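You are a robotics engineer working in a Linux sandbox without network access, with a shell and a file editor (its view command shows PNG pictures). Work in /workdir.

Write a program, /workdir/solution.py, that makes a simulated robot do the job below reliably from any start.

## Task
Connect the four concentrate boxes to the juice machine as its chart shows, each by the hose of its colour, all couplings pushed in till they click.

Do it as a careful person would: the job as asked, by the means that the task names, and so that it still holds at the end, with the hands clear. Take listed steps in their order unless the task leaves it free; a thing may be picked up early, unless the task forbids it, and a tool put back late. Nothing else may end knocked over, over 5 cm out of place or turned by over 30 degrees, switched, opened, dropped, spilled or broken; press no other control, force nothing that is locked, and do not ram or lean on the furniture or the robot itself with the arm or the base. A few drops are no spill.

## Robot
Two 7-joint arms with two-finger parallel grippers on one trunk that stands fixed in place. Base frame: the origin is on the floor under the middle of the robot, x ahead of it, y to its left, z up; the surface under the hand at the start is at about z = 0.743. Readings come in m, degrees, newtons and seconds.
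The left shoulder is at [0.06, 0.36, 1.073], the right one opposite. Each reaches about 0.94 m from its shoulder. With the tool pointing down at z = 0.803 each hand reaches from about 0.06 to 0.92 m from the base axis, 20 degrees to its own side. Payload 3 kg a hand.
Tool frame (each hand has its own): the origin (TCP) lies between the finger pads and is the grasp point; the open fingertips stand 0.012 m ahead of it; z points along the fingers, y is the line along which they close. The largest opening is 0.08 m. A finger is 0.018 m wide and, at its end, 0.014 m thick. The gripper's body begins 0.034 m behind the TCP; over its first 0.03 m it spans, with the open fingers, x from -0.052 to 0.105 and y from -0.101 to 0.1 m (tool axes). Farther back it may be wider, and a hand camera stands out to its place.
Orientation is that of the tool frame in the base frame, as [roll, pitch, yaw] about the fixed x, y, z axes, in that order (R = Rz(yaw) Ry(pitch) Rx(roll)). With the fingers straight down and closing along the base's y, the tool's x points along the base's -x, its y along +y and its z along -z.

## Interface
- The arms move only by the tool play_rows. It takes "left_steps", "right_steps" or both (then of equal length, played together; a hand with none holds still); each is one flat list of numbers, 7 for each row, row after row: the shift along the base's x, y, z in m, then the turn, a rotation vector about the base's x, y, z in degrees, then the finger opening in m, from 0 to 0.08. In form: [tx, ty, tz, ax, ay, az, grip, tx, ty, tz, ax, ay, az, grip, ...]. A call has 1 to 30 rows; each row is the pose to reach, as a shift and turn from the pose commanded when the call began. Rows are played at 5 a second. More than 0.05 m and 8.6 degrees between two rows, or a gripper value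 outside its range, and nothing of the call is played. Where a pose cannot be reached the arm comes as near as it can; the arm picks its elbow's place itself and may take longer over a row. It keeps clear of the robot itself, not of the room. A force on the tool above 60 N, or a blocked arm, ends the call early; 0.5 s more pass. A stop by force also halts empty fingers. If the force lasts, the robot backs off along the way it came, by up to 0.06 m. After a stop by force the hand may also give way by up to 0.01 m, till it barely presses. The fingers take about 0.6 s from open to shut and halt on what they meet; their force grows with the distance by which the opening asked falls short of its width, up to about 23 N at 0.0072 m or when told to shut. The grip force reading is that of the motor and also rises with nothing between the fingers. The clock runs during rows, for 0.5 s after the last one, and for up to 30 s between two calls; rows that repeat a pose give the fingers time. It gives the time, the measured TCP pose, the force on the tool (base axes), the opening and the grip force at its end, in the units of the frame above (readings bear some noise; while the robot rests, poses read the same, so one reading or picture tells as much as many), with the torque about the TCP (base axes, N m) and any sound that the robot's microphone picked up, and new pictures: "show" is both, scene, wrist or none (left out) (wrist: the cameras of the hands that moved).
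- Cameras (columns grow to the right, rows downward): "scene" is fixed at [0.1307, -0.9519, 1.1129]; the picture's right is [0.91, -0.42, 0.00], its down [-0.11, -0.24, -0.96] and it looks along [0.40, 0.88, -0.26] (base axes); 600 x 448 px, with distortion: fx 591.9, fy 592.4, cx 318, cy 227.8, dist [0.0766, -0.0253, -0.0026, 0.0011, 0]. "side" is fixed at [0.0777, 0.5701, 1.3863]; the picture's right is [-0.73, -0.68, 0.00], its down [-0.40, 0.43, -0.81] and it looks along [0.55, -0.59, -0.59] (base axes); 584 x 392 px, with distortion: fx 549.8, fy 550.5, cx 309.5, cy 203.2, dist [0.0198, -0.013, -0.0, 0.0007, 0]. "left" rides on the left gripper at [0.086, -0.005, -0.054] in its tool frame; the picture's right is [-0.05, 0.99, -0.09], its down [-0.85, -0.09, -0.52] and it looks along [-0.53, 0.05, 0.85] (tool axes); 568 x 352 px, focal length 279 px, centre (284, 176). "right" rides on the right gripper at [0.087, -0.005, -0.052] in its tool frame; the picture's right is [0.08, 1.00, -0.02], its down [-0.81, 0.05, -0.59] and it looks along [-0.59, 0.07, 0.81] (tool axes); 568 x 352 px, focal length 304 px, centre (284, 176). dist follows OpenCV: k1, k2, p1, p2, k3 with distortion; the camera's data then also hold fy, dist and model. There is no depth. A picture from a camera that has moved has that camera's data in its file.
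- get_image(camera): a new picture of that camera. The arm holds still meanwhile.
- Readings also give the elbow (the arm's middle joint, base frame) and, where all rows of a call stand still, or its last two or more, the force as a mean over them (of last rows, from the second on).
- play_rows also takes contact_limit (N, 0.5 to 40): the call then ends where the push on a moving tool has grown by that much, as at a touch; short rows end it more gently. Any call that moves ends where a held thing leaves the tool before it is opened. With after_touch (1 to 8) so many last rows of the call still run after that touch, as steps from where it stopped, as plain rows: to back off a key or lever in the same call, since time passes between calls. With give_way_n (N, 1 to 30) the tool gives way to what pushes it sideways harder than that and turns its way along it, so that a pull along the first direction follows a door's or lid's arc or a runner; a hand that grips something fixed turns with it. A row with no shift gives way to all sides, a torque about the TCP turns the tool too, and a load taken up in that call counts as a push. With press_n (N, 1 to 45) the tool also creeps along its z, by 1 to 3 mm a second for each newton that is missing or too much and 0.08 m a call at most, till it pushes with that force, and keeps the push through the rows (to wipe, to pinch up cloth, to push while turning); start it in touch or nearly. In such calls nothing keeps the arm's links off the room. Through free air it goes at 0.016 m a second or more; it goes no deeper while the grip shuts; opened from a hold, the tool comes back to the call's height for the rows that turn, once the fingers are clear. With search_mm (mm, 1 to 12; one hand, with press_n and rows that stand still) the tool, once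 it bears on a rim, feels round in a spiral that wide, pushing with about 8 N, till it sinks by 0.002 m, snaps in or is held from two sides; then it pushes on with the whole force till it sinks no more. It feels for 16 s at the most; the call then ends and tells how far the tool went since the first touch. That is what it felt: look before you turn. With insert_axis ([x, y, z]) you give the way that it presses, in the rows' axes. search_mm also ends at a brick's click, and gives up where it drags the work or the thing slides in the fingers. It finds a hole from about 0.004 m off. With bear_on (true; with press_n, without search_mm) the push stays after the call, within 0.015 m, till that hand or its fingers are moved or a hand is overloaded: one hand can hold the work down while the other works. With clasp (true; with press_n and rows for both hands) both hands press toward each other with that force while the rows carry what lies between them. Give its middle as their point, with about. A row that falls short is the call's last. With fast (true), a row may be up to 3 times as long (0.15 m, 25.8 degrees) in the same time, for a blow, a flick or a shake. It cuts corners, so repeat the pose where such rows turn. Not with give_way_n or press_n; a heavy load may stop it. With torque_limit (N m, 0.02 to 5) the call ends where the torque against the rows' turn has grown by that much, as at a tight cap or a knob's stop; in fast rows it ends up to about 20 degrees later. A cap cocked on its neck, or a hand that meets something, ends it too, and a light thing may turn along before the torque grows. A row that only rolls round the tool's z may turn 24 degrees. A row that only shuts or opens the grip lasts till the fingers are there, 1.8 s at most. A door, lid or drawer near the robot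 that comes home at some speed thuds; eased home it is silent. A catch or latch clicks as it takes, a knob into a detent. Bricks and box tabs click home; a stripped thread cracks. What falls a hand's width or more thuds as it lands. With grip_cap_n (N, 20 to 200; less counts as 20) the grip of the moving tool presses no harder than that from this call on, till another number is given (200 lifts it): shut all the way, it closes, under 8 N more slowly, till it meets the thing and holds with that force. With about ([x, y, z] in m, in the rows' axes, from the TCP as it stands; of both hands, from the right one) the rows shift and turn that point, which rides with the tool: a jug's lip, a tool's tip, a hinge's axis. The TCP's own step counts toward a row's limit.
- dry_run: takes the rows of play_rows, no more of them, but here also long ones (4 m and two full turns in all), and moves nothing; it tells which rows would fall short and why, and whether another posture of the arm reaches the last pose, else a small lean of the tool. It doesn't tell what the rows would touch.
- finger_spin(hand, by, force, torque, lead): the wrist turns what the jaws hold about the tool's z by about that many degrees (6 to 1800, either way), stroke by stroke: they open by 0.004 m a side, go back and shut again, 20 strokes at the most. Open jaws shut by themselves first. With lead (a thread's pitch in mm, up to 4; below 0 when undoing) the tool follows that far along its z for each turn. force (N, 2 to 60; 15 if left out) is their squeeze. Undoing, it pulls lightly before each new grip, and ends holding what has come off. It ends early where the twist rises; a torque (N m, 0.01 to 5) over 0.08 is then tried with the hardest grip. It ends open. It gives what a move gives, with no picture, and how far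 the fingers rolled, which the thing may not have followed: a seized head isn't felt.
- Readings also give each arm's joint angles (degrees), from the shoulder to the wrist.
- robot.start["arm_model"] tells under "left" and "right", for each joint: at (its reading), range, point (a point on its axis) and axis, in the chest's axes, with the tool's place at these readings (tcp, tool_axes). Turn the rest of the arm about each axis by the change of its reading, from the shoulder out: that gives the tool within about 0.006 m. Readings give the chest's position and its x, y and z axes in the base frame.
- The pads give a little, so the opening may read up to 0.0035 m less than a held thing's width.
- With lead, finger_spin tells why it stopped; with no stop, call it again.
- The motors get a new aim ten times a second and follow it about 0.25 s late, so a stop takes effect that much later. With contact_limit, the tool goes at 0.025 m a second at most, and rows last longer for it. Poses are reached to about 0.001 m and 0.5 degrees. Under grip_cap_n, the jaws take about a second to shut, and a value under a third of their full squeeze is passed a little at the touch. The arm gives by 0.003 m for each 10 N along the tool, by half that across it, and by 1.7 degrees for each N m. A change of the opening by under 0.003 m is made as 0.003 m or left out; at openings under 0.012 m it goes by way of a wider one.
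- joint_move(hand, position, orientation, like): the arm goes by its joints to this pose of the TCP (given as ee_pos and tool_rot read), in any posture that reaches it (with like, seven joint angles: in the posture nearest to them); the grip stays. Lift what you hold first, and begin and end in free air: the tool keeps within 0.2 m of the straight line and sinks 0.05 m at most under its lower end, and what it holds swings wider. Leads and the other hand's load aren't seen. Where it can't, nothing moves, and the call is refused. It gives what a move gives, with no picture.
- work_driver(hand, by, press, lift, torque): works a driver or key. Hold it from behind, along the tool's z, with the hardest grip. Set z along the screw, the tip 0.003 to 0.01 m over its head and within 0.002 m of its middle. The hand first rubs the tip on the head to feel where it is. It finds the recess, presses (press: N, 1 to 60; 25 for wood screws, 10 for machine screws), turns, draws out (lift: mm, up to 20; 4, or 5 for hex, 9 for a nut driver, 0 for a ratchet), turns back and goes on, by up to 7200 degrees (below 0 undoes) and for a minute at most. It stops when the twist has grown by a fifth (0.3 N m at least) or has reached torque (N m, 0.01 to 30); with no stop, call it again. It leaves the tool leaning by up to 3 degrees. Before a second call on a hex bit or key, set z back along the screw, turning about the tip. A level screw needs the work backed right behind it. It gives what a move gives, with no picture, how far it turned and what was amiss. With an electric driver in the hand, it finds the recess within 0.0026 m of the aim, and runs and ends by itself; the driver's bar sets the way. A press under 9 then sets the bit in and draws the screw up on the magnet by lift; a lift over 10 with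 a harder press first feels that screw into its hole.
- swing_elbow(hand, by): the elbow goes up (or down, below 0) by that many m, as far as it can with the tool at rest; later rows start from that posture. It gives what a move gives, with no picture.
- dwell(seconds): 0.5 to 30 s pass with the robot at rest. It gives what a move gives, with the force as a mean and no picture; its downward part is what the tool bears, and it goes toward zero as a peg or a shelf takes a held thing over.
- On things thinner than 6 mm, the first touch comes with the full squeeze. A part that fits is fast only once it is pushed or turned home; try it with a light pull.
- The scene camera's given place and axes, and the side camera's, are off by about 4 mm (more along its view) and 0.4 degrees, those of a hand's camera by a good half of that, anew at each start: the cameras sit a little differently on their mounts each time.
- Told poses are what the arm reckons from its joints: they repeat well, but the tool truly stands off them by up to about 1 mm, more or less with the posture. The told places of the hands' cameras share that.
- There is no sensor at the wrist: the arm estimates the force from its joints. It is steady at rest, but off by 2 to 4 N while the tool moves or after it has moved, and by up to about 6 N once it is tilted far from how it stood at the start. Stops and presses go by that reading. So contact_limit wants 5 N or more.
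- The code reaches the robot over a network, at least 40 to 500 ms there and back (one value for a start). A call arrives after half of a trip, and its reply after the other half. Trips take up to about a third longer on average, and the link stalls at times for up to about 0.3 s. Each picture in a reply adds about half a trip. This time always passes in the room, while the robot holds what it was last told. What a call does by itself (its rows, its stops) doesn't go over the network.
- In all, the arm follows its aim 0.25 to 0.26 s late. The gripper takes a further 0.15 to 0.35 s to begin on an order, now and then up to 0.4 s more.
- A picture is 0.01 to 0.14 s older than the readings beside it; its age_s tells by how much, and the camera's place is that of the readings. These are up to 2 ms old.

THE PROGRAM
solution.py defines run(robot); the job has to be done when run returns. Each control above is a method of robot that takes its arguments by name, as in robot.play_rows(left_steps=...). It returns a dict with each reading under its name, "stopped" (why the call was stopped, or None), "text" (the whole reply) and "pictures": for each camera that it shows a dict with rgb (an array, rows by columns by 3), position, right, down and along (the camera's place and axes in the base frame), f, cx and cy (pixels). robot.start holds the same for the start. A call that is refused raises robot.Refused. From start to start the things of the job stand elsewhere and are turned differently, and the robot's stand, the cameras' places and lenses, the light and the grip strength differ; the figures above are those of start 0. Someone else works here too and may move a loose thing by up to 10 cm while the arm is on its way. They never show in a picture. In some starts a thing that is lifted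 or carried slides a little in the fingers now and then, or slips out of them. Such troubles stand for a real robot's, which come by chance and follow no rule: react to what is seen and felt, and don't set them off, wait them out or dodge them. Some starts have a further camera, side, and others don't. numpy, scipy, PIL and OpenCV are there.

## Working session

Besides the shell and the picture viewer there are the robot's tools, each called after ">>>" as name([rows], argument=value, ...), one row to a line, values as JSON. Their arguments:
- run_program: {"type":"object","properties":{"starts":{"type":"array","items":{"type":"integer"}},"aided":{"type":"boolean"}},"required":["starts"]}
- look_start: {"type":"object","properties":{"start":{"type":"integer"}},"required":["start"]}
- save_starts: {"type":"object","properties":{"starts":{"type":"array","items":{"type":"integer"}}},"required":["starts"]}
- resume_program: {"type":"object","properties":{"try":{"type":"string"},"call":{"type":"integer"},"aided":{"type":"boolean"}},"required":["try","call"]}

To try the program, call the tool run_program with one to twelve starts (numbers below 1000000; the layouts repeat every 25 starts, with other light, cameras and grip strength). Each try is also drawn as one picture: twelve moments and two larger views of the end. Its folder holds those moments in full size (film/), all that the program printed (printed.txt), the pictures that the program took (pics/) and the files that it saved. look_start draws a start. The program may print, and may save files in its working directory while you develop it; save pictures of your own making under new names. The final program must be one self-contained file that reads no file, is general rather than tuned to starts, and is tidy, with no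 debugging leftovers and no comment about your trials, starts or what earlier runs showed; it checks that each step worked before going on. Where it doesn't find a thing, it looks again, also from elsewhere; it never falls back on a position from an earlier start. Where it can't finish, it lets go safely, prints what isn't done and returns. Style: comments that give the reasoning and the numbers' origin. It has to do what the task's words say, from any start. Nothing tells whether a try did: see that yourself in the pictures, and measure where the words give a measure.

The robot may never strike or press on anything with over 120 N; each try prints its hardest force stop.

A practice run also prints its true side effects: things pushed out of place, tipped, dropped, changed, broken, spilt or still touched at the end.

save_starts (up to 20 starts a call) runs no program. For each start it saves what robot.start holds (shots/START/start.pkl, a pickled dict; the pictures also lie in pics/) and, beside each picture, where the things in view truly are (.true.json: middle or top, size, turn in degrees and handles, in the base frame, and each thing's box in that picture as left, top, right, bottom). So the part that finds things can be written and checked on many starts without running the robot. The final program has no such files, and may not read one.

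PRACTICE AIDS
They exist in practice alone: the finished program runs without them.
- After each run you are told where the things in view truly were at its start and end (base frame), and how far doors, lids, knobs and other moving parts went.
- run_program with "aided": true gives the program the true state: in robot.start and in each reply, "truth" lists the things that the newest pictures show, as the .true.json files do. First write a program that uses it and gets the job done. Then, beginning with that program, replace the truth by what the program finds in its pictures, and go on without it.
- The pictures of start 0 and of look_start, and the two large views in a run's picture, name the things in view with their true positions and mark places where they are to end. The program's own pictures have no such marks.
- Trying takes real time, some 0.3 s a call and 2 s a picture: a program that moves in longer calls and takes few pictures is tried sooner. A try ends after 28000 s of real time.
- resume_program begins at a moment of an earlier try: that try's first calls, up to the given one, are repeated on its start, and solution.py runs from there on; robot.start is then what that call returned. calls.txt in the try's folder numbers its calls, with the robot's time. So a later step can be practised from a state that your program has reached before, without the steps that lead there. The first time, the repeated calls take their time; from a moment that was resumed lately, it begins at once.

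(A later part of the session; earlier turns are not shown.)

```bash
cd /workdir && cat src/e_bench.py src/f_grip.py
```

```text
# ---------------------------------------------------------------------- looking at the table

# When a look fails, the next one is taken from this much elsewhere.
VIEW_SHIFTS = np.array([[0, 0, 0], [-0.04, 0.08, 0.06], [0.03, -0.08, 0.04]])
# The same, to the left and upward, for tries at a hole; the search finds it from 4 mm off.
AIMS = ((0, 0.0005), (0, -0.003), (0.004, 0), (-0.004, 0), (0, -0.007), (0, 0.004))


class Unfinished(Exception):
    """The job can't be taken any further."""


@dataclass(frozen=True)
class End:
    """One end of a hose, named for where it belongs: at the "machine" or at its "box"."""
    colour: str
    goal: str

    @property
    def other(self):
        return End(self.colour, "box" if self.goal == "machine" else "machine")


ENDS = [End(colour, goal) for colour in COLOURS for goal in ("machine", "box")]


class Bench:
    """What is known of the things on the table, and the looks that tell it."""

    def __init__(self, arms):
        self.arms = arms
        self.casts, self.offsets = dict.fromkeys(HANDS, 1.0), dict.fromkeys(HANDS, 0.0)
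        self.ports, self.boxes = {}, {}  # by colour
        self.stalls = dict.fromkeys(COLOURS, 0)  # how often a box stood fast against a push to the rail
        self.loose = {}  # the frames of the couplings that lie about, by end
        self.hidden = {}  # the same for one that is only reckoned from its hose
        self.half_in = set()  # the ends that stand in their holes without having clicked
        self.clicked = set()  # the ends that were heard to go home
        self.plugged = set()  # those of them that are still seen there
        self.views = []  # of the hoses as they now lie
        self.port_error = 0.0  # how far to the left of where they were seen the ports were felt
        self.aims = {end: itertools.cycle(AIMS) for end in ENDS}
        self.tried = {end: [] for end in ENDS}  # the grips that led to no hole
        self.toil = dict.fromkeys(ENDS, 0)  # one for each move of an end, three for each that failed

    def hole(self, end):
        """The frame of the port or socket for an end; x leads into it."""
        if end.goal == "machine":
            return Frame(np.array([0, PORT_Y[self.ports[end.colour]] + self.port_error, HOLE_HEIGHT]))
        box = self.boxes[end.colour]
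        return Frame(box.world([-BOX_DEPTH / 2, 0, HOLE_HEIGHT]), box.heading)

    def place_box(self, colour, socket):
        self.boxes[colour] = Frame(socket.world([BOX_DEPTH / 2, 0, 0]) * [1, 1, 0], socket.heading)
        NOTE['boxes'] = {c: (b.origin, b.heading) for c, b in self.boxes.items()}  #dev

    def side(self, end):
        """1 for the end that belongs on its hose's left, -1 for the other."""
        return np.sign(self.hole(end).origin[1] - self.hole(end.other).origin[1])

    def daring(self):
        """The arm's true limits lie about 12 mm or degrees beyond those that are reckoned with. An end
        that keeps giving trouble may use this much of that."""
        return 0.012 * ramp(max(self.toil[end] * (end not in self.plugged) for end in ENDS), 0, 3)

    def tall_things(self):
        return [CABINET, PORT_BLOCK] + [box_outline(box.origin, box.heading) for box in self.boxes.values()]

    def obstacles(self):
        """The outlines of all that a hand on the table has to keep off."""
        stubs = [rectangle(hole.origin, hole.heading, -0.042, 0, 0.011) for hole in map(self.hole, self.plugged)]
        return self.tall_things() + stubs

    def has_room(self, end, depth):
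        """Whether a hand can bring an end so deep into its hole."""
        pose = plug_pose(self.hole(end), depth)
        return hand_room(pose.at, pose.heading, pose.tilt, self.tall_things()) > 0

    def view(self, hand):
        return View(self.arms.picture(hand), self.arms.frame, self.casts[hand], self.offsets[hand])

    def overview(self, tilt, shift):
        """A view of each half of the table from above its front edge."""
        self.arms.opening = dict.fromkeys(HANDS, 0.08)
        poses = {hand: camera_pose(shift + [-0.36, 0.27 * side, 0.5], 0, tilt) for hand, side in HANDS.items()}
        self.arms.play({hand: [pose] for hand, pose in poses.items()})
        for hand, pose in poses.items():
            self.arms.untwist(hand, pose)
        return [self.view(hand) for hand in HANDS]

    def locate_machine(self):
        """Find the machine, take up its frame and read its chart."""
        for shift in VIEW_SHIFTS:
            self.arms.frame = base = Frame(np.zeros(3))
            self.arms.play({hand: [Pose(shift + [0.45, 0.24 * side, 1.15], -22 * side, 38)]
                            for hand, side in HANDS.items()})
            pictures = {hand: self.arms.picture(hand) for hand in HANDS}
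            self.offsets = {hand: camera_offset(View(pictures[hand], base), self.arms.pose(hand)) for hand in HANDS}
            machine = find_machine([View(pictures[hand], base, offset=self.offsets[hand]) for hand in HANDS])
            log('machine', machine); NOTE['machine'] = machine and (machine.origin, machine.heading)  #dev
            if machine is None:
                continue
            self.arms.frame, self.casts = machine, dict.fromkeys(HANDS, 1.0)
            self.casts = dict(zip(HANDS, map(colour_cast, self.overview(-7, shift))))
            self.ports = read_chart([View(pictures[hand], machine, self.casts[hand], self.offsets[hand]) for hand in HANDS])
            log('ports', self.ports); NOTE['casts'] = self.casts; NOTE['offsets'] = self.offsets  #dev
            if self.ports:
                return
        raise Unfinished("the machine's chart can't be read")

    def locate_boxes(self):
        for shift in VIEW_SHIFTS:
            boxes = find_boxes(self.overview(17, shift))
            if boxes:
                self.boxes = boxes
                NOTE['boxes'] = {c: (b.origin, b.heading) for c, b in boxes.items()}  #dev
                return
        raise Unfinished("the four boxes can't be made out")

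    def add_view(self, view):
        """Keep a view of the hoses, without the colours of the chart and the boxes."""
        view.blank(grid([0.042, 0.4], [-0.16, 0.16], [0.05, 0.44]))
        for box in self.boxes.values():
            view.blank(box.world(grid([-0.084, 0.084], [-0.056, 0.056], [0.015, 0.195])))
        self.views.append(view)

    def check_plugged(self, views):
        """A click is trusted while anything of the coupling shows, since hoses may hide most of it.
        After a pop, the one that shows least has come off."""
        fills = {end: filling(views, end.colour, self.hole(end)) for end in ENDS}
        emptiest = sorted(self.clicked, key=fills.get)[:self.arms.heard["pop"]]
        self.arms.heard["pop"] = 0
        self.clicked -= {end for end in emptiest if fills[end] < 0.22}
        self.plugged = {end for end in self.clicked if fills[end] > 0.05}
        self.half_in = {end for end in ENDS if fills[end] > 0.3} - self.clicked
        log('  filled', ' '.join('%.2f' % fills[e] + '*' * (e in self.clicked) for e in ENDS))  #dev
        if self.plugged != self.clicked: log('NOTE unseen', self.clicked - self.plugged)  #dev
        if self.half_in: log('NOTE half', self.half_in)  #dev

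    def locate_couplings(self, shift):
        views = self.overview(-7, shift)
        self.check_plugged(views)
        self.views, self.loose, self.hidden = [], {}, {}
        for view in views:
            self.add_view(view)
        for colour in {end.colour for end in ENDS if end not in self.plugged}:
            self.locate_ends(colour)
        self.half_in -= self.loose.keys()
        self.mark_couplings()

    def locate_ends(self, colour):
        """Find the loose ends of one hose; the one further left is to go to the hole further left."""
        ends = sorted((end for end in ENDS if end.colour == colour and end not in self.plugged), key=self.side)
        fits = [(score, coupling) for view, side in zip(self.views, HANDS.values())
                for score, coupling in fit_couplings(view, colour, np.array([-0.13, 0.28 * side, HEX_WIDTH / 2]),
                                                     steps(0, 345, 15), 0.24, 0.32, 0.002, least=0.25)
                if not self.is_plugged(view, coupling)]
        found = [coupling for score, coupling in distinct(fits, 0.04)[:len(ends)] if score > SURE_COUPLING]
        log('couplings', colour, ['%.2f %.3f %.3f %d' % (s, *c.origin[:2], wrap(c.heading)) for s, c in distinct(fits, 0.04)[:3]])  #dev
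        record = self.loose
        if fits and not found and len(ends) == 2:  # poor fits are pieces of the hose, which lead to an end
            traces = [trace_hose(self.views, colour, piece) for _, piece in distinct(fits, 0.04)[:8]]
            *_, before, last = max(traces, key=len)
            found, record = [Frame(last + 3 * (last - before), heading_of(last - before))], self.hidden
        for coupling in found:
            rest = [other.origin for other in found if other is not coupling]
            far = rest[0] if rest else trace_hose(self.views, colour, coupling)[-1]
            record[ends[-1] if coupling.origin[1] > far[1] else ends[0]] = coupling

    def mark_couplings(self):
        """Glare turns parts of an orange coupling yellow; they mustn't pass for another hose."""
        for view, (end, coupling) in itertools.product(self.views, self.loose.items()):
            view.blank(coupling.world(grid([-0.016, 0.016], [-0.011, 0.011], [0, 0.004])), keep=end.colour)

    def is_plugged(self, view, coupling):
        """Whether what seems to lie on the table is a plugged coupling higher up on the same ray."""
        ray = view.position - coupling.origin
        raised = coupling.origin + ray * (HOLE_HEIGHT - coupling.origin[2]) / ray[2]
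        return any(np.linalg.norm(self.hole(end).world([-HEX_LENGTH / 2, 0, 0]) - raised) < 0.022
                   for end in self.plugged | self.half_in)

    def hose(self, end):
        """Points 1 cm apart from an end along its hose. An end that is hidden or hangs over the edge
        is reckoned from the other one, as if the unseen rest of the hose ran straight on."""
        known = self.loose | self.hidden
        if end in known:
            return trace_hose(self.views, end.colour, known[end])
        hole = self.hole(end.other)
        other = known.get(end.other, Frame(hole.world([-HEX_LENGTH / 2, 0, 0]), hole.heading))
        seen = trace_hose(self.views, end.colour, other)
        rest = np.arange(1, 100 * HOSE_LENGTH + 5 - len(seen))
        return np.vstack([seen, seen[-1] + np.outer(rest, seen[-1] - seen[-2]) * [1, 1, 0]])[::-1]

    def look_at_socket(self, hand, end):
        """Correct a box's place by its socket, seen from straight ahead. False if it isn't there."""
        hole = self.hole(end)
        self.arms.opening[hand] = 0.08
        self.approach(hand, Pose(hole.world([-0.17, 0, 0]), hole.heading))
        NOTE['hole'] = (hole.origin, hole.heading, end.colour)  #dev
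        socket = find_socket(self.view(hand), hole)
        NOTE.pop('hole')  #dev
        if socket:
            self.place_box(end.colour, socket)
        return socket is not None

    def look_closer(self, hand, end, pose):
        """Look down on where an end is to be gripped. False if its coupling is no longer there."""
        self.arms.opening[hand] = 0.08
        self.approach(hand, pose)
        self.add_view(self.view(hand))
        view, coupling = self.views[-1], self.loose.get(end)
        if coupling is None or view.distance(coupling.world(grid([-0.03, 0.03], [-0.01, 0.01], 0))).max() > 1:
            return True
        fits = list(fit_couplings(view, end.colour, coupling.origin, coupling.heading + steps(-24, 24, 3),
                                  0.02, 0.02, 0.001, least=0.35))  # a hose may cover half of it
        log('closer', end, ['%.2f %.3f %.3f %d' % (s, *c.origin[:2], wrap(c.heading)) for s, c in fits])  #dev
        self.loose[end] = best_of(fit for fit in fits if fit[0] > SURE_COUPLING) or coupling
        self.mark_couplings()
        return bool(fits)

    def approach(self, hand, pose):
        """Bring a hand over a pose, from the front so as to miss the machine; the other one makes room."""
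        other, = HANDS.keys() - {hand}
        aside = Pose(self.arms.frame.local([0.4, 0.55 * HANDS[other], 1.2]), 0)
        return self.arms.play({hand: way_out(pose)[:0:-1], other: [aside]})

    def descend(self, hand, pose):
        return self.approach(hand, pose) and self.arms.feel(hand, way_out(pose)[0], pose)

    def shake_off(self, hand):
        """A hose can hang in the crook of a finger, above its pad. It drops when the open hand turns
        to and fro, which is done low and where its corners, 0.14 m out, miss everything."""
        arms, here = self.arms, self.arms.pose(hand)
        risen = here.upright(max(here.at[2], 0.09))
        room = gap(rectangle(risen.at, 0, 0, 0, 0), self.tall_things())
        spot = risen.at_height(0.13).shifted(min(0, room - 0.155) * direction(0))
        if arms.feel(hand, risen, spot):
            easy, arms.opening[hand] = arms.easy_heading(hand, spot.at), 0.08
            headings = np.clip(here.heading + np.array([40, -40, 0]), easy - 150, easy + 150)
            arms.feel(hand, *(Pose(spot.at, heading) for heading in headings))

    def withdraw(self, hand):
        """Take an empty hand up by feel: a plugged hose that has caught on it drags its box from 8 N on."""
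        arms = self.arms
        for limit in (7, 9, 11, 11):
            if arms.move(hand, *way_out(arms.pose(hand)), step=0.02, contact_limit=limit):
                return
            if not arms.last["stopped"]:
                break
            log('NOTE hooked')  #dev
            if arms.pose(hand).at[0] < -0.05:  # further back, it would come down on a box
                self.shake_off(hand)
        # The wrist can't right itself here; in free air the next overview will see to that.
        high = arms.pose(hand).at_height(0.4)
        arms.feel(hand, high, high.shifted(min(0, -0.25 - high.at[0]) * direction(0)))


def way_out(pose):
    """Upright, then straight up, then forward to pass the machine, and higher than a hose reaches.
    Over the boxes the hand keeps its lean, without which it may not reach that far."""
    over = pose.upright(TRAVEL_HEIGHT)
    front = over.shifted([min(0, -0.12 - over.at[0]), 0, 0.06])
    if pose.at[2] > OVER_BOXES:
        return [pose, pose.at_height(TRAVEL_HEIGHT), front]
    return [pose.upright(pose.at[2] + 0.07), over, front]


# --------------------------------------------------------------------------- backing the boxes

def is_ready(bench, colour):
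    """Whether a box may stay as it is: backed within the cameras' error, in reach of its hose, and
    square enough to leave the hand room at all holes near it. Once it is plugged, it only has to
    keep out of the way and near its place."""
    box, (low, high) = bench.boxes[colour], slot_limits(bench.ports[colour])
< truncated lines 275-292 >
...=max(40 - np.linalg.norm(arms.force(hand)), 10)):
                rest, stalls = rest[6:], 0
                continue
            here = arms.pose(hand).at
            made = np.argmin([np.linalg.norm(pose.at - here) for pose in rest])
            rest = [pose.shifted((here - rest[made].at) * [0.5, 0.5, 0]) for pose in rest[made:]]
            stalls = 0 if made else stalls + 1
        bench.stalls[push.colour] += stalls > 0 and is_backed(push.result.origin, push.result.heading)
        first, touch, here = push.path[0], push.path[RUN_UP], arms.pose(hand)
        arms.move(hand, here.shifted(1.3 * turned(first.at - touch.at, here.heading - first.heading)), step=0.005)
    bench.withdraw(hand)


def back_boxes(bench, tried):
    """Find the boxes and push those that need it against the rail, with a new look after a push on each side."""
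    while True:
        bench.locate_boxes()
        plans = []
        for side in HANDS.values():
            movable = [colour for colour, box in bench.boxes.items()
                       if box.origin[1] * side > 0 and not is_ready(bench, colour)
                       and sum(push.colour == colour for push in tried) < 9]
            if movable:
                plans.append(plan_pushes(bench.arms, bench.boxes, movable, bench.ports, tried))
                log('plan', ' ; '.join('%s z%d%s n%d > %.3f %.3f %.0f' % (p.colour, 100 * p.path[0].at[2], '*' * (p.opening > .02), len(p.path), *p.result.origin[:2], p.result.heading) for p in plans[-1]))  #dev
        if not any(plans):
            return
        for plan in filter(None, plans):
            do_push(bench, plan[0])
            tried.append(plan[0])


# ------------------------------------------------------------------------------ planning grips

# The pads have to cover half of the hexagon, or it pivots between them. Leaning as far as the table
# lets the camera, the gripper's lug then stays 4 mm short of a box when the coupling is home.
PLUG_TILT, PLUG_GRIP = 30, np.array([-0.012, 0, 0.0065])
PLUG_HEIGHT = HEX_WIDTH / 2 + PLUG_GRIP[2]
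# So much higher, the fingertips ride on a hose beside the hexagon and still reach below its edges.
OVER_HOSE = 0.005
OPENING = HEX_WIDTH + 0.016  # enough for the cameras' error; any wider takes neighbours along


@dataclass
class Grip:
    hand: str
    pose: Pose
    opening: float  # 0 for a rake with the shut fingertips
    set_down: Pose = None  # only for a grip that moves an end to where it can be taken for plugging
    lift: float = 0.0
    part: int = None  # of the hose that is lifted, counted in 4 cm from the hexagon; -1 is the nipple


def plug_pose(hole, depth, y=0.0, z=0.0):
    """The tool pose that holds a coupling's nipple so deep in a hole."""
    return Pose(hole.world(PLUG_GRIP + [depth - NIPPLE_LENGTH - HEX_LENGTH / 2, y, z]), hole.heading, PLUG_TILT)


def tightness(bench, hand, at, heading, tilt):
    """From 0 to 1 as poses come within 3 cm of an obstacle or of the arm's limits; inf beyond."""
    margin = np.minimum(hand_room(at, heading, tilt, bench.obstacles()) - 0.006,
                        bench.arms.access(hand, at, heading, tilt) + bench.daring())
    return np.where(margin > 0, ramp(margin, 0.03, 0), np.inf)


def clutter(bench, colour, at, heading, half_length, half_width):
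    """How many cm of hose of other colours lie in a rectangle round each place."""
    patch = grid(steps(-half_length, half_length, 0.003), steps(-half_width, half_width, 0.003), 0).reshape(-1, 3)
    points = at[:, None] * [1, 1, 0] + turned(patch, heading[:, None]) + HOSE_WIDTH * UP
    paint = ramp(paint_at(bench.views, set(COLOURS) - {colour}, points), 0.15, 0.6)
    return 100 * paint.sum(1) * 0.003 ** 2 / HOSE_WIDTH


def meets_coupling(bench, end, at, heading, tilt, opening):
    """Whether the fingers would land on another coupling, or the camera of a leaning hand, which
    rides 0.1 m behind them and 1 cm up."""
    parts = ((-HEX_LENGTH / 2, HEX_LENGTH / 2, HEX_WIDTH / 2), (0, HEX_LENGTH / 2 + NIPPLE_LENGTH, 0.004))
    others = [rectangle(coupling.origin, coupling.heading, *part)
              for other, coupling in bench.loose.items() if other != end for part in parts] + [CABINET]
    fingers = gap(rectangle(at, heading, -0.01, 0.014, opening / 2 + 0.014), others)
    camera = gap(rectangle(at, heading, -0.115, -0.085, 0.018), others)
    return (fingers < 0) | (camera < 0) & (tilt == PLUG_TILT)


def plug_trouble(bench, end, hand, place, heading, spare, bare=0.031):
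    """How awkward it is to plug couplings that lie so, with some room to spare and no other hose
    as far to either side as bare; above 1 it won't do."""
    arms, hole, side = bench.arms, bench.hole(end), bench.side(end)
    at = place + turned(PLUG_GRIP, heading) + PLUG_GRIP[2] * UP
    # Turning the coupling the other way round to its hole would put a loop into the hose.
    no_loop = np.abs(side * arms.unwound(hand, at, heading) - 90) < 180
    reached = arms.reserve(hand, hole.world([-0.02, 0, 0]), hole.heading, PLUG_TILT) > -bench.daring()
    trouble = (0.5 + 50 * spare) * tightness(bench, hand, at, heading, PLUG_TILT) + 2 * (overhang(at) > 0)
    trouble += clutter(bench, end.colour, place, heading, 0.024 + spare, bare + spare)
    trouble += meets_coupling(bench, end, at, heading, PLUG_TILT, OPENING)
    return np.where(no_loop & reached, trouble, np.inf)


def plug_grip(bench, end):
    """The grip that takes an end straight to its hole, or None. It may be a little askew, since the
    closing fingers turn the coupling into line, or pass over a hose that lies beside it. One that
    was tried in vain isn't tried again."""
    def is_new(pose):
        return all(np.linalg.norm(old.pose.at - pose.at) > 0.008 or abs(wrap(old.pose.heading - pose.heading)) > 14
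                   for old in bench.tried[end])

    hole = bench.hole(end)
    coupling = bench.loose.get(end, hole)
    midway = (coupling.origin + hole.origin) / 2
    hands = sorted(HANDS, key=lambda hand: np.linalg.norm(bench.arms.shoulder(hand) - midway))
    if end not in bench.loose:
        pose = plug_pose(hole, 0.006)
        return Grip(hands[0], pose, OPENING) if end in bench.half_in and is_new(pose) else None
    for raised, skew, hand in itertools.product((OVER_HOSE,), (0, -10, 10, -20, 20), hands):
        pose = Pose(coupling.world(PLUG_GRIP + raised * UP), coupling.heading + skew, PLUG_TILT)
        place = Frame(pose.at, pose.heading).world([-PLUG_GRIP])
        trouble = plug_trouble(bench, end, hand, place, np.array([pose.heading]), abs(skew) / 5000,
                               0.003 if raised else 0.031)
        if is_new(pose) and trouble < 1:
            return Grip(hand, pose, OPENING + abs(skew) / 2500)
    return None


def fingertip_drop(tilt):
    """How far the fingertips reach below the TCP."""
    return 0.012 * np.cos(np.radians(tilt)) + 0.009 * np.sin(np.radians(tilt))


def holds(bench, end, hose):
    """Ways to take hold of an end, as (cost, index of the hose's point, skew, grip): by the hexagon,
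    the nipple or the hose, also askew and with the fingers less far apart."""
    index = np.array([0, 0, *range(4, min(len(hose) - 2, 35), 2)])
    seen = np.where(index, paint_at(bench.views, [end.colour], hose[None, index])[0] > 0.1, end in bench.loose)
    seen &= overhang(hose[index]) < 0.01
    along = heading_of(hose[np.maximum(index - 1, 0)] - hose[index + 1])
    places, part = hose[index] * [1, 1, 0], index // 4
    places[1], part[1] = places[0] + (HEX_LENGTH / 2 + 0.011) * direction(along[0]), -1
    lift = 0.08 + np.minimum(index, 16) / 400  # a hose that drags low sweeps the others along
    styles = ((0, OPENING), (0, 0.025), (-20, 0.042), (20, 0.042), (-40, 0.052), (40, 0.052))
    for hand, tilt, flip, (skew, opening) in itertools.product(HANDS, (5, PLUG_TILT), (0, 180), styles):
        heading, at = along + flip + skew, places + (fingertip_drop(tilt) + 0.0005) * UP
        beside = clutter(bench, end.colour, at, heading, 0.015, opening / 2 + 0.014)
        cost = tightness(bench, hand, at, heading, tilt) + (skew / 36) ** 2 + tilt / 100 + index / 8
        cost += np.minimum(beside, 3) * np.where(part, 1.5, 0.4) + 0.4 * (opening < OPENING)
        cost += 5 * meets_coupling(bench, end, at, heading, tilt, opening) + (part < 0) * (1.5 + abs(skew))
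        # Another hose between the fingers would come along, unless they shut on the thicker hexagon.
        cost += 4 * ramp(clutter(bench, end.colour, at, heading, 0.009, opening / 2), 0.3, 1.2) * (part != 0)
        # That is also tall enough to be gripped over the top of a hose that lies beside it.
        at[0, 2] += HOSE_WIDTH * (beside[0] > 0.3)
        for i in np.flatnonzero(seen & np.isfinite(cost)):
            yield cost[i], index[i], skew, Grip(hand, Pose(at[i], heading[i], tilt), opening, None, lift[i], part[i])


def foresee(hose, index, shift, twist):
    """For shifts of a held point of a hose: how the hose turns there, how far it is drawn along, and
    where its end comes to lie and head. The hose swings about a point 0.3 m further on. A short end
    rides along with the hand and keeps 70 % of a further twist; a long one droops and follows as a
    trailer does, on a tractrix."""
    held, anchor, tail = hose[index], hose[min(index + 30, len(hose) - 1)], hose[0] - hose[index]
    turn = wrap(heading_of(held + shift - anchor) - heading_of(held - anchor))
    drawn = np.linalg.norm(held + shift - anchor, axis=1) - np.linalg.norm(held - anchor)
    aside = np.radians(wrap(heading_of(tail) - heading_of(-shift)))
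    fading = np.exp(-100 * np.linalg.norm(shift, axis=1) / max(index, 1))
    trailing = np.degrees(2 * np.arctan(np.tan(aside / 2) * fading) - aside)
    end_turn = turn + 0.7 * twist + ramp(index, 10, 22) * (trailing - turn)
    return turn + twist, drawn, held + shift + turned(tail, end_turn), heading_of(hose[0] - hose[1]) + end_turn


def resting_place(bench, end, hose, index, skew, grip):
    """The best pose in which to let go of a hold, and its cost."""
    twists = [0] if index else steps(-60, 60, 30)
    moves = grid(steps(-0.21, 0.21, 0.015), steps(-0.22, 0.22, 0.02), twists).reshape(-1, 3)
    shift, twist = moves * [1, 1, 0], moves[:, 2]
    turn, drawn, place, facing = foresee(hose, index, shift, twist)
    at, heading = grip.pose.at + shift, grip.pose.heading - skew + turn
    cost = np.linalg.norm(shift, axis=1) / 0.2 + (twist / 40) ** 2 + tightness(bench, grip.hand, at, heading, grip.pose.tilt)
    # Nothing may fall: a long end is hard to foresee, and the other end may have to be drawn up.
    tied = end.other in bench.plugged
    cost += overhang(place, (0.045 if tied else 0.07) + index / 600) / 0.012 + index * np.maximum(-shift[:, 0], 0)
    if not tied and end.other not in bench.loose and overhang(hose[-1]):
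        cost += np.maximum(HOSE_LENGTH - len(hose) / 100 - drawn, 0) / 0.02
    # A hose is too stiff to be shoved, now or later on the way back to its hole: it would spring
    # back, make a loop or push its other end over the edge.
    side = bench.side(end)
    beyond = side * place[:, 1] - max(side * hose[0, 1], side * bench.hole(end).origin[1] + 0.1)
    cost += np.maximum(drawn / 0.1, -drawn / 0.025) + np.maximum(beyond, 0) / 0.08
    for old in bench.tried[end]:  # an end that is back where it was is held there by other hoses
        if old.set_down and np.linalg.norm(old.pose.at - grip.pose.at) < 0.08:
            cost += ramp(np.linalg.norm(old.set_down.at - old.pose.at - shift, axis=1), 0.09, 0.03)
    start = bench.arms.unwound(grip.hand, grip.pose.at, grip.pose.heading)
    possible = np.abs(bench.arms.unwound(grip.hand, at, heading) - start) < 150
    possible &= (np.linalg.norm(place - hose[0], axis=1) > 0.025) & (overhang(at, 0.03) == 0)
    if tied:
        possible &= np.linalg.norm(at - bench.hole(end.other).origin, axis=1) < HOSE_LENGTH - index / 100
    possible &= cost < cost[possible].min(initial=np.inf) + 7
    if not possible.any():
        return np.inf, None
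    trouble = [plug_trouble(bench, end, hand, place[possible], facing[possible], 0.015) for hand in HANDS]
    cost = cost[possible] + 2 * np.minimum(np.min(trouble, 0), 8)
    return cost.min(), Pose(at[possible][cost.argmin()], heading[possible][cost.argmin()], grip.pose.tilt)


def rakes(bench, end, hose):
    """Ways to draw an end forward with the shut fingertips, as (cost, grip). Edge on, the hand gets
    behind a hose that lies too near the boxes for it to close across it."""
    distances = steps(0, 0.16, 0.01)
    places = hose[0] - np.outer(distances, direction(0))
    distance = distances[np.argmax(gap(rectangle(places, 0, 0, 0, 0), bench.obstacles()) > 0.13)]
    index = np.arange(min(len(hose) - 1, 16) if distance > 0.02 else 0)
    along, behind = heading_of(hose[index] - hose[index + 1]), np.where(index < 4, 0.024, 0.015)[:, None]
    for hand, heading, tilt in itertools.product(HANDS, (0, -15, 15, -30, 30), (12, 25)) if len(index) else ():
        at = hose[index] * [1, 1, 0] + behind * direction(heading) + (fingertip_drop(tilt) + 0.0012) * UP
        headings = np.full(len(index), heading)
        cost = 2.8 + tightness(bench, hand, at, headings, tilt) + index / 5 + tilt / 50 + abs(heading) / 60
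        cost += np.minimum(clutter(bench, end.colour, at, headings, 0.012, 0.018), 3)
        cost += 5 * meets_coupling(bench, end, at, headings, tilt, 0) + (wrap(along - heading - 90, 180) / 30) ** 2
        for i in np.flatnonzero(np.isfinite(cost) & (np.abs(wrap(along, 180)) > 35)):
            pose = Pose(at[i], heading, tilt)
            yield cost[i], Grip(hand, pose, 0, pose.shifted(-(distance + 0.01) * direction(0)))


def freeing_grip(bench, end):
    """A grip that moves an end to where it can be taken for plugging, or None. Holds like those
    tried before count as worse."""
    def doubted(options):
        def doubt(grip):
            return sum(2 * (np.linalg.norm(old.pose.at - grip.pose.at) < 0.025) + 0.7 * (old.part == grip.part)
                       for old in bench.tried[end])

        return sorted(((cost + doubt(grip), *rest, grip) for cost, *rest, grip in options), key=lambda option: option[0])

    hose, kinds = bench.hose(end), set()
    (least, best), *_ = doubted(rakes(bench, end, hose)) or [(np.inf, None)]
    if best: log('  rake %.2f' % least, best)  #dev
    for cost, index, skew, grip in doubted(holds(bench, end, hose)):
        forward = direction(grip.pose.heading) @ (hose[index] - hose[index + 1]) > 0
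        kind = (grip.part, grip.hand, forward)
        if kind not in kinds and cost + 0.5 < least:  # hardly any move costs less than that
            kinds.add(kind)
            more, grip.set_down = resting_place(bench, end, hose, index, skew, grip)
            if cost + more < least:
                log('  hold %.2f + %.2f at %d skew %d of %d' % (cost, more, index, skew, len(hose)))  #dev
                best, least = grip, cost + more
    return best
```

```bash
cd /workdir && cat src/g_job.py
```

```text
# ------------------------------------------------------------------------------------- the job

FIRMEST_PUSH = 42  # N, the most that a push fit takes


def feel_table(bench):
    """Take the table's height by a light touch: grips need it to a millimetre, the cameras give three."""
    arms = bench.arms
    spots = grid(steps(-0.24, -0.12, 0.02), steps(-0.45, 0.45, 0.03), fingertip_drop(0)).reshape(-1, 3)
    headings = np.zeros(len(spots))
    cost = (tightness(bench, "left", spots, headings, 0) + np.abs(spots[:, 1] - 0.2)
            + clutter(bench, None, spots, headings, 0.03, 0.03))
    for spot in spots[np.argsort(cost)[:9:3]]:
        arms.opening["left"] = 0
        pose = Pose(spot, 0)
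        touched = (bench.descend("left", pose.shifted(0.012 * UP))
                   and not arms.move("left", pose.shifted(-0.012 * UP), step=0.0015, contact_limit=6))
        error = arms.pose("left").at[2] - spot[2]
        bench.withdraw("left")
        log('table', touched, error, arms.frame.origin[2] + error)  #dev
        if touched and abs(error) < 0.006:  # any more, and it was a hose
            arms.frame = Frame(arms.frame.origin + error * UP, arms.frame.heading)
            NOTE['machine'] = (arms.frame.origin, arms.frame.heading)  #dev
            return


def touch_down(arms, hand, pose):
    """The last of the way down, with a lighter touch; gives the distance that is left."""
    for _ in range(2):  # the wrist's meeting a limit also feels like a touch
        if arms.move(hand, pose, step=0.003, contact_limit=7):
            break
    return np.linalg.norm(arms.pose(hand).at - pose.at)


def holds_hexagon(arms, hand):
    return abs(arms.gap(hand) - HEX_WIDTH + 0.001) < 0.002  # the pads give by about 1 mm


def holds_any(arms, hand):
    return 0.002 < arms.gap(hand) < 0.034  # up to a hexagon held corner to corner


def take(bench, grip):
    """Grip as planned. False if the fingers didn't get there or hold the wrong thing."""
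    arms, hand = bench.arms, grip.hand
    arms.opening[hand] = grip.opening
    if not bench.descend(hand, grip.pose.shifted(0.025 * UP)):
        return False
    if touch_down(arms, hand, grip.pose) > (0.009 if grip.lift else 0.004):
        return False
    arms.grip(hand, 0)
    return not grip.opening or (holds_any if grip.set_down else holds_hexagon)(arms, hand)


def set_down(arms, hand, poses, lift):
    """Put what is held down at the first of some poses that it gets to, or else where it is."""
    for pose in poses:
        height = pose.at[2] + lift
        if holds_any(arms, hand) and arms.feel(hand, arms.pose(hand).upright(height), pose.upright(height)):
            break
    else:
        pose = arms.pose(hand).at_height(pose.at[2] + HOSE_WIDTH)
    if holds_any(arms, hand) and arms.feel(hand, pose.shifted(0.025 * UP)):
        touch_down(arms, hand, pose.shifted(0.002 * UP))


def carry(arms, hand, hole, aim):
    """Bring a held coupling before a hole, over the plugged ones; the hand turns only where its
    corners, 0.14 m out, miss the machine and the boxes. False if it is held up or lost on the way."""
    held = arms.pose(hand)
    lifted, before = held.upright(0.1), plug_pose(hole, -0.03).upright(0.1)
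    back = max(0, lifted.at[0] + 0.15) * ramp(abs(wrap(lifted.heading)), 15, 45)
    clear = lifted.shifted([-back, np.clip(before.at[1] - lifted.at[1], -back, back), 0])
    if not arms.feel(hand, held.shifted(0.025 * UP), lifted, clear, before, plug_pose(hole, -0.016, 0, 0.015)):
        return False
    arms.settle_wrist(hand)
    return holds_hexagon(arms, hand) and arms.feel(hand, plug_pose(hole, -0.015, *aim))


def swing(aside):
    """By how many degrees a box turns about its back when its coupling goes so far to the left."""
    return -np.degrees(aside / (BOX_DEPTH + HEX_LENGTH))


class Insertion:
    """One try at getting a coupling that has just been gripped into its hole."""

    def __init__(self, bench, end, hand):
        self.arms, self.hand, self.hole = bench.arms, hand, bench.hole(end)
        self.inward, self.clicks = direction(self.hole.heading), self.arms.heard["snap"]
        box = bench.boxes[end.colour]
        self.may_slide = end.goal == "box"
        self.slack = max(hind_corner(box.origin, box.heading)[1], 0) * self.may_slide
        # By this much the hand holds the coupling higher than usual.
        self.raised = max(self.arms.pose(hand).at[2] - PLUG_HEIGHT, 0) * (end not in bench.half_in)
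        self.aim = np.add(next(bench.aims[end]), (0, self.raised))
        self.entry = None  # the offset at which the hole was found

    def has_clicked(self):
        return self.arms.heard["snap"] > self.clicks

    def is_pending(self):
        return not self.has_clicked() and holds_any(self.arms, self.hand)

    def offset(self, pose=None):
        """How deep in the hole, how far to its left and how far over it the hand puts the nipple."""
        at = (pose or self.arms.pose(self.hand)).at
        return self.hole.local(at) - self.hole.local(plug_pose(self.hole, 0).at)

    def depth(self):
        return self.offset()[0]

    def loaded(self, force):
        """The pose to ask for so that the hand pushes inward with a force, and hardly at all aside."""
        felt = self.arms.force(self.hand)
        along = felt @ self.inward
        return self.arms.pose(self.hand).shifted(
            GIVE * (force + along) * self.inward + SIDE_GIVE * (felt - along * self.inward))

    def advance(self, by, **options):
        self.arms.move(self.hand, self.arms.pose(self.hand).shifted(by * self.inward), step=0.003, **options)

    def press(self, force, sway):
        """Press on for a moment, swaying the coupling about its nipple by some degrees so that it
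        doesn't bind. The force is set by the arm's give, so the hand can't run on when the coupling
        yields; it ends at 12 N, which the last 3 mm of the way take off. False after a force stop."""
        path, line = [], self.entry[1]
        for phase in np.linspace(0, 2 * np.pi, 14 if sway else 8)[1:]:
            push = 12 + (force - 12) * min(1, 1.5 * np.sin(phase / 2))
            x, y, z = self.offset(self.loaded(push))
            # Giving way any further would tilt the coupling or let its box swing about a rear corner.
            pose = plug_pose(self.hole, x, np.clip(y, line - 0.002, line + 0.002),
                             np.clip(z, self.raised / 2 - 0.003, self.raised + 0.001))
            pose.heading += swing(y) + sway * np.sin(2 * phase)
            pose.tilt += push / 40 + sway * np.sin(phase)  # the wrist gives by a degree or two
            path.append(pose)
        nipple = 0.033 * self.inward - (PLUG_GRIP[2] + self.raised) * UP
        through = self.arms.move(self.hand, *path, about=list(nipple @ self.arms.frame.axes))
        log('  depth', self.offset(), self.has_clicked(), 'slack %.4f' % self.raised)  #dev
        return through

    def press_on(self, forces, deepest):
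        """Press with rising forces, and with the last of them again for as long as that gains 0.4 mm.
        A force stop means that the gripper has met the box."""
        for force in forces + forces[-1:] * 2:
            before = self.depth()
            if not (self.is_pending() and before < self.slack + deepest and self.press(force, 2.5)):
                return
            if force == forces[-1] and self.depth() < before + 0.0004:
                return

    def find_hole(self):
        """Feel for the hole. True if the nipple seems to be in it."""
        arms, hand, slack = self.arms, self.hand, self.slack
        arms.move(hand, plug_pose(self.hole, slack + 0.02, *self.aim), step=0.003, contact_limit=7)
        touch, self.entry, sank = self.depth(), self.offset(), False
        # Sinking by 4 mm settles it at the machine; a box may only have slid against the rail.
        surely_in = slack + 0.011 if self.may_slide else min(max(touch, 0) + 0.004, 0.011)
        for force, sway in ((25, 0), (29, 2.5)):
            if self.is_pending() and self.depth() < surely_in:
                arms.move(hand, hold=11, press_n=18, search_mm=6, insert_axis=list(self.inward @ arms.frame.axes))
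                log('  depth', self.offset(), self.has_clicked(), 'slack %.4f' % slack)  #dev
                self.entry, sank = self.offset(), sank or "sank" in str(arms.last["stopped"])
            if self.is_pending() and self.depth() < slack + 2 * NIPPLE_LENGTH:
                self.press(force, sway)
        # The face may be 7 mm from where it was seen, so any less depth proves nothing.
        return sank or self.depth() > min(touch + 0.005, 0.009)

    def loosen(self):
        self.arms.move(self.hand, self.loaded(0))
        self.arms.grip(self.hand, HEX_WIDTH + 0.008)

    def push_from_behind(self):
        """Take the ferrule and push on the hexagon's shoulder, where the fingers can't slip and the
        gripper is well off the box. Then take the hexagon again."""
        arms, hand = self.arms, self.hand
        arms.picture(hand); log('NOTE regrip')  #dev
        self.loosen()
        self.raised = 0.0
        arms.feel(hand, plug_pose(self.hole, self.entry[0] - 0.026, self.offset()[1]))
        arms.grip(hand, HEX_WIDTH - 0.006)
        self.advance(0.025, contact_limit=7)
        arms.grip(hand, 0)
        arms.picture(hand)  #dev
        self.press_on([33, 38, FIRMEST_PUSH, FIRMEST_PUSH + 5], NIPPLE_LENGTH)
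        if holds_any(arms, hand):
            self.loosen()
            self.advance(0.013, contact_limit=7)
            arms.grip(hand, 0)

    def push_in(self):
        """True once the coupling has clicked; otherwise it is drawn out again."""
        if self.find_hole():
            self.press_on([33, 36, 39], 1.5 * NIPPLE_LENGTH)
            if self.is_pending():
                self.push_from_behind()
        if not self.has_clicked():
            self.arms.picture(self.hand)  #dev
            self.arms.move(self.hand, self.loaded(0))
            self.advance(-0.015 - self.depth())
        return self.has_clicked()

    def stays_in(self):
        """Try the coupling with a light pull."""
        pops = self.arms.heard["pop"]
        self.arms.move(self.hand, self.loaded(-5))
        return self.arms.heard["pop"] == pops


def put_aside(bench, end, grip):
    """Put down an end that didn't go in, along the table and a little outward: that draws its hose
    straight, where the way back could shove it over the edge."""
    y, side = bench.arms.pose(grip.hand).at[1], bench.side(end)
    span = abs(y - bench.hole(end.other).origin[1]) * (end.other in bench.plugged)
    at = np.array([-0.17, y + side * np.clip(0.4 - span, 0, 0.08), PLUG_HEIGHT])
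    poses = [Pose(at, 85 * side, PLUG_TILT), Pose(at, 60 * side, PLUG_TILT), grip.pose.at_height(PLUG_HEIGHT)]
    set_down(bench.arms, grip.hand, poses, 0.085)


def plug(bench, end, grip):
    """Plug a held end in and let go, or else put it down: a search in vain leaves it askew in the fingers."""
    arms, hand, hole = bench.arms, grip.hand, bench.hole(end)
    insertion = Insertion(bench, end, hand)
    if insertion.raised > .002: log('NOTE raised%d' % (1000 * insertion.raised))  #dev
    bench.clicked.discard(end)
    if not ((end in bench.half_in or carry(arms, hand, hole, insertion.aim)) and insertion.push_in()):
        log('plug', end, 'NONE')  #dev
        put_aside(bench, end, grip)
        return False
    log('plug', end, 'CLICK')  #dev
    x, y, _ = insertion.offset()
    if end.goal == "box":
        bench.place_box(end.colour, Frame(hole.world([min(x - NIPPLE_LENGTH, insertion.slack), y, 0]), hole.heading))
    else:
        bench.port_error += 0.7 * y  # the nipple's play makes a single reading a little unsure
    if insertion.stays_in():
        bench.clicked.add(end)
    else: log('NOTE popped')  #dev
    arms.grip(hand, OPENING)
    # Where the fingers have slid forward, the gripper touches the face: it backs off before it rises.
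    arms.feel(hand, arms.pose(hand).shifted(0.03 * UP - 0.04 * direction(hole.heading)))
    return end in bench.clicked


def best_grip(bench, end):
    return plug_grip(bench, end) or freeing_grip(bench, end)


def next_move(bench):
    """The end to work on next and the grip for it. A hose that is begun gets finished. Otherwise the
    hindmost comes first, to which plugged hoses would bar the way; once a hand has room behind all,
    one that could fall off the table does. The box's end leads and draws the hose after it, where
    the other end would shove it."""
    def rank(end):
        begun = end.other in bench.plugged
        places = np.array([bench.hose(either)[0] for either in {end, end.other} - bench.plugged])
        setbacks = bench.toil[end] // 9 + (not begun) * (end.goal == "machine")
        setbacks += End(end.colour, "box") not in bench.plugged and not is_ready(bench, end.colour)
        behind = places[:, 0].max()
        return (setbacks, end not in bench.half_in, not begun,
                -max(behind, -0.11), -overhang(places, 0.035).max(), -behind, bench.toil[end])

    def is_open(end):
        return (end not in bench.plugged and bench.toil[end] < 36 and bench.has_room(end, 0.004)
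                and {end, end.other} & {*bench.loose, *bench.hidden, *bench.half_in, *bench.plugged})

    for end in sorted(filter(is_open, ENDS), key=rank):
        grip = best_grip(bench, end)
        if grip:
            return end, grip
    return None, None


def work_on(bench, end, grip, boxes_fresh):
    """Take one end a step further, planned anew after a closer look. False if that went wrong."""
    if not bench.look_closer(grip.hand, end, grip.pose):
        bench.tried[end].append(grip)
        return False
    grip = best_grip(bench, end) or grip
    if end.goal == "box" and end in bench.loose and not grip.set_down:
        if not (bench.look_at_socket(grip.hand, end) or boxes_fresh):
            return False
    log('GRIP', grip)  #dev
    worked = take(bench, grip)
    if not worked:
        log('take failed')  #dev
        bench.tried[end] += [grip] * 3
    elif grip.set_down:
        bench.tried[end].append(grip)
        if grip.lift:
            set_down(bench.arms, grip.hand, [grip.set_down, grip.pose], grip.lift)
        else:
            bench.arms.feel(grip.hand, grip.set_down)
    else:
        worked = plug(bench, end, grip)
    bench.arms.grip(grip.hand, grip.opening)
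    if end not in bench.clicked:
        bench.shake_off(grip.hand)
    bench.withdraw(grip.hand)
    return worked


def connect_all(bench):
    pushes, shifts = [], itertools.cycle(VIEW_SHIFTS)
    shift, boxes_in_doubt, idle = next(shifts), True, 0
    for turn in range(60):
        if boxes_in_doubt:
            back_boxes(bench, pushes)
        bench.locate_couplings(shift)
        done = len(bench.plugged) == len(ENDS)
        # A hose may have dragged its box off; the coupling is then missed where it was.
        if (done or bench.plugged != bench.clicked) and not boxes_in_doubt:
            boxes_in_doubt = True
            continue
        if done:
            return
        if turn == 0:
            feel_table(bench)
        end, grip = next_move(bench)
        log('NEXT', end, grip)  #dev
        if end:
            worked = work_on(bench, end, grip, boxes_fresh=boxes_in_doubt)
            bench.toil[end] += 1 if worked else 3
            boxes_in_doubt, idle = not worked, 0
        elif idle < 2 * len(VIEW_SHIFTS):
            shift, boxes_in_doubt, idle = next(shifts), True, idle + 1
        else:
            raise Unfinished("no further coupling can be found and reached")
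    raise Unfinished("too many tries came to nothing")


def run(robot):
    bench = Bench(Arms(robot))
    try:
        bench.locate_machine()
        connect_all(bench)
    except Unfinished as reason:
        print(f"Stopped: {reason}.")
    for end in ENDS:
        if end not in bench.plugged:
            print(f"Not done: the {end.colour} hose isn't connected to the {end.goal}.")
```

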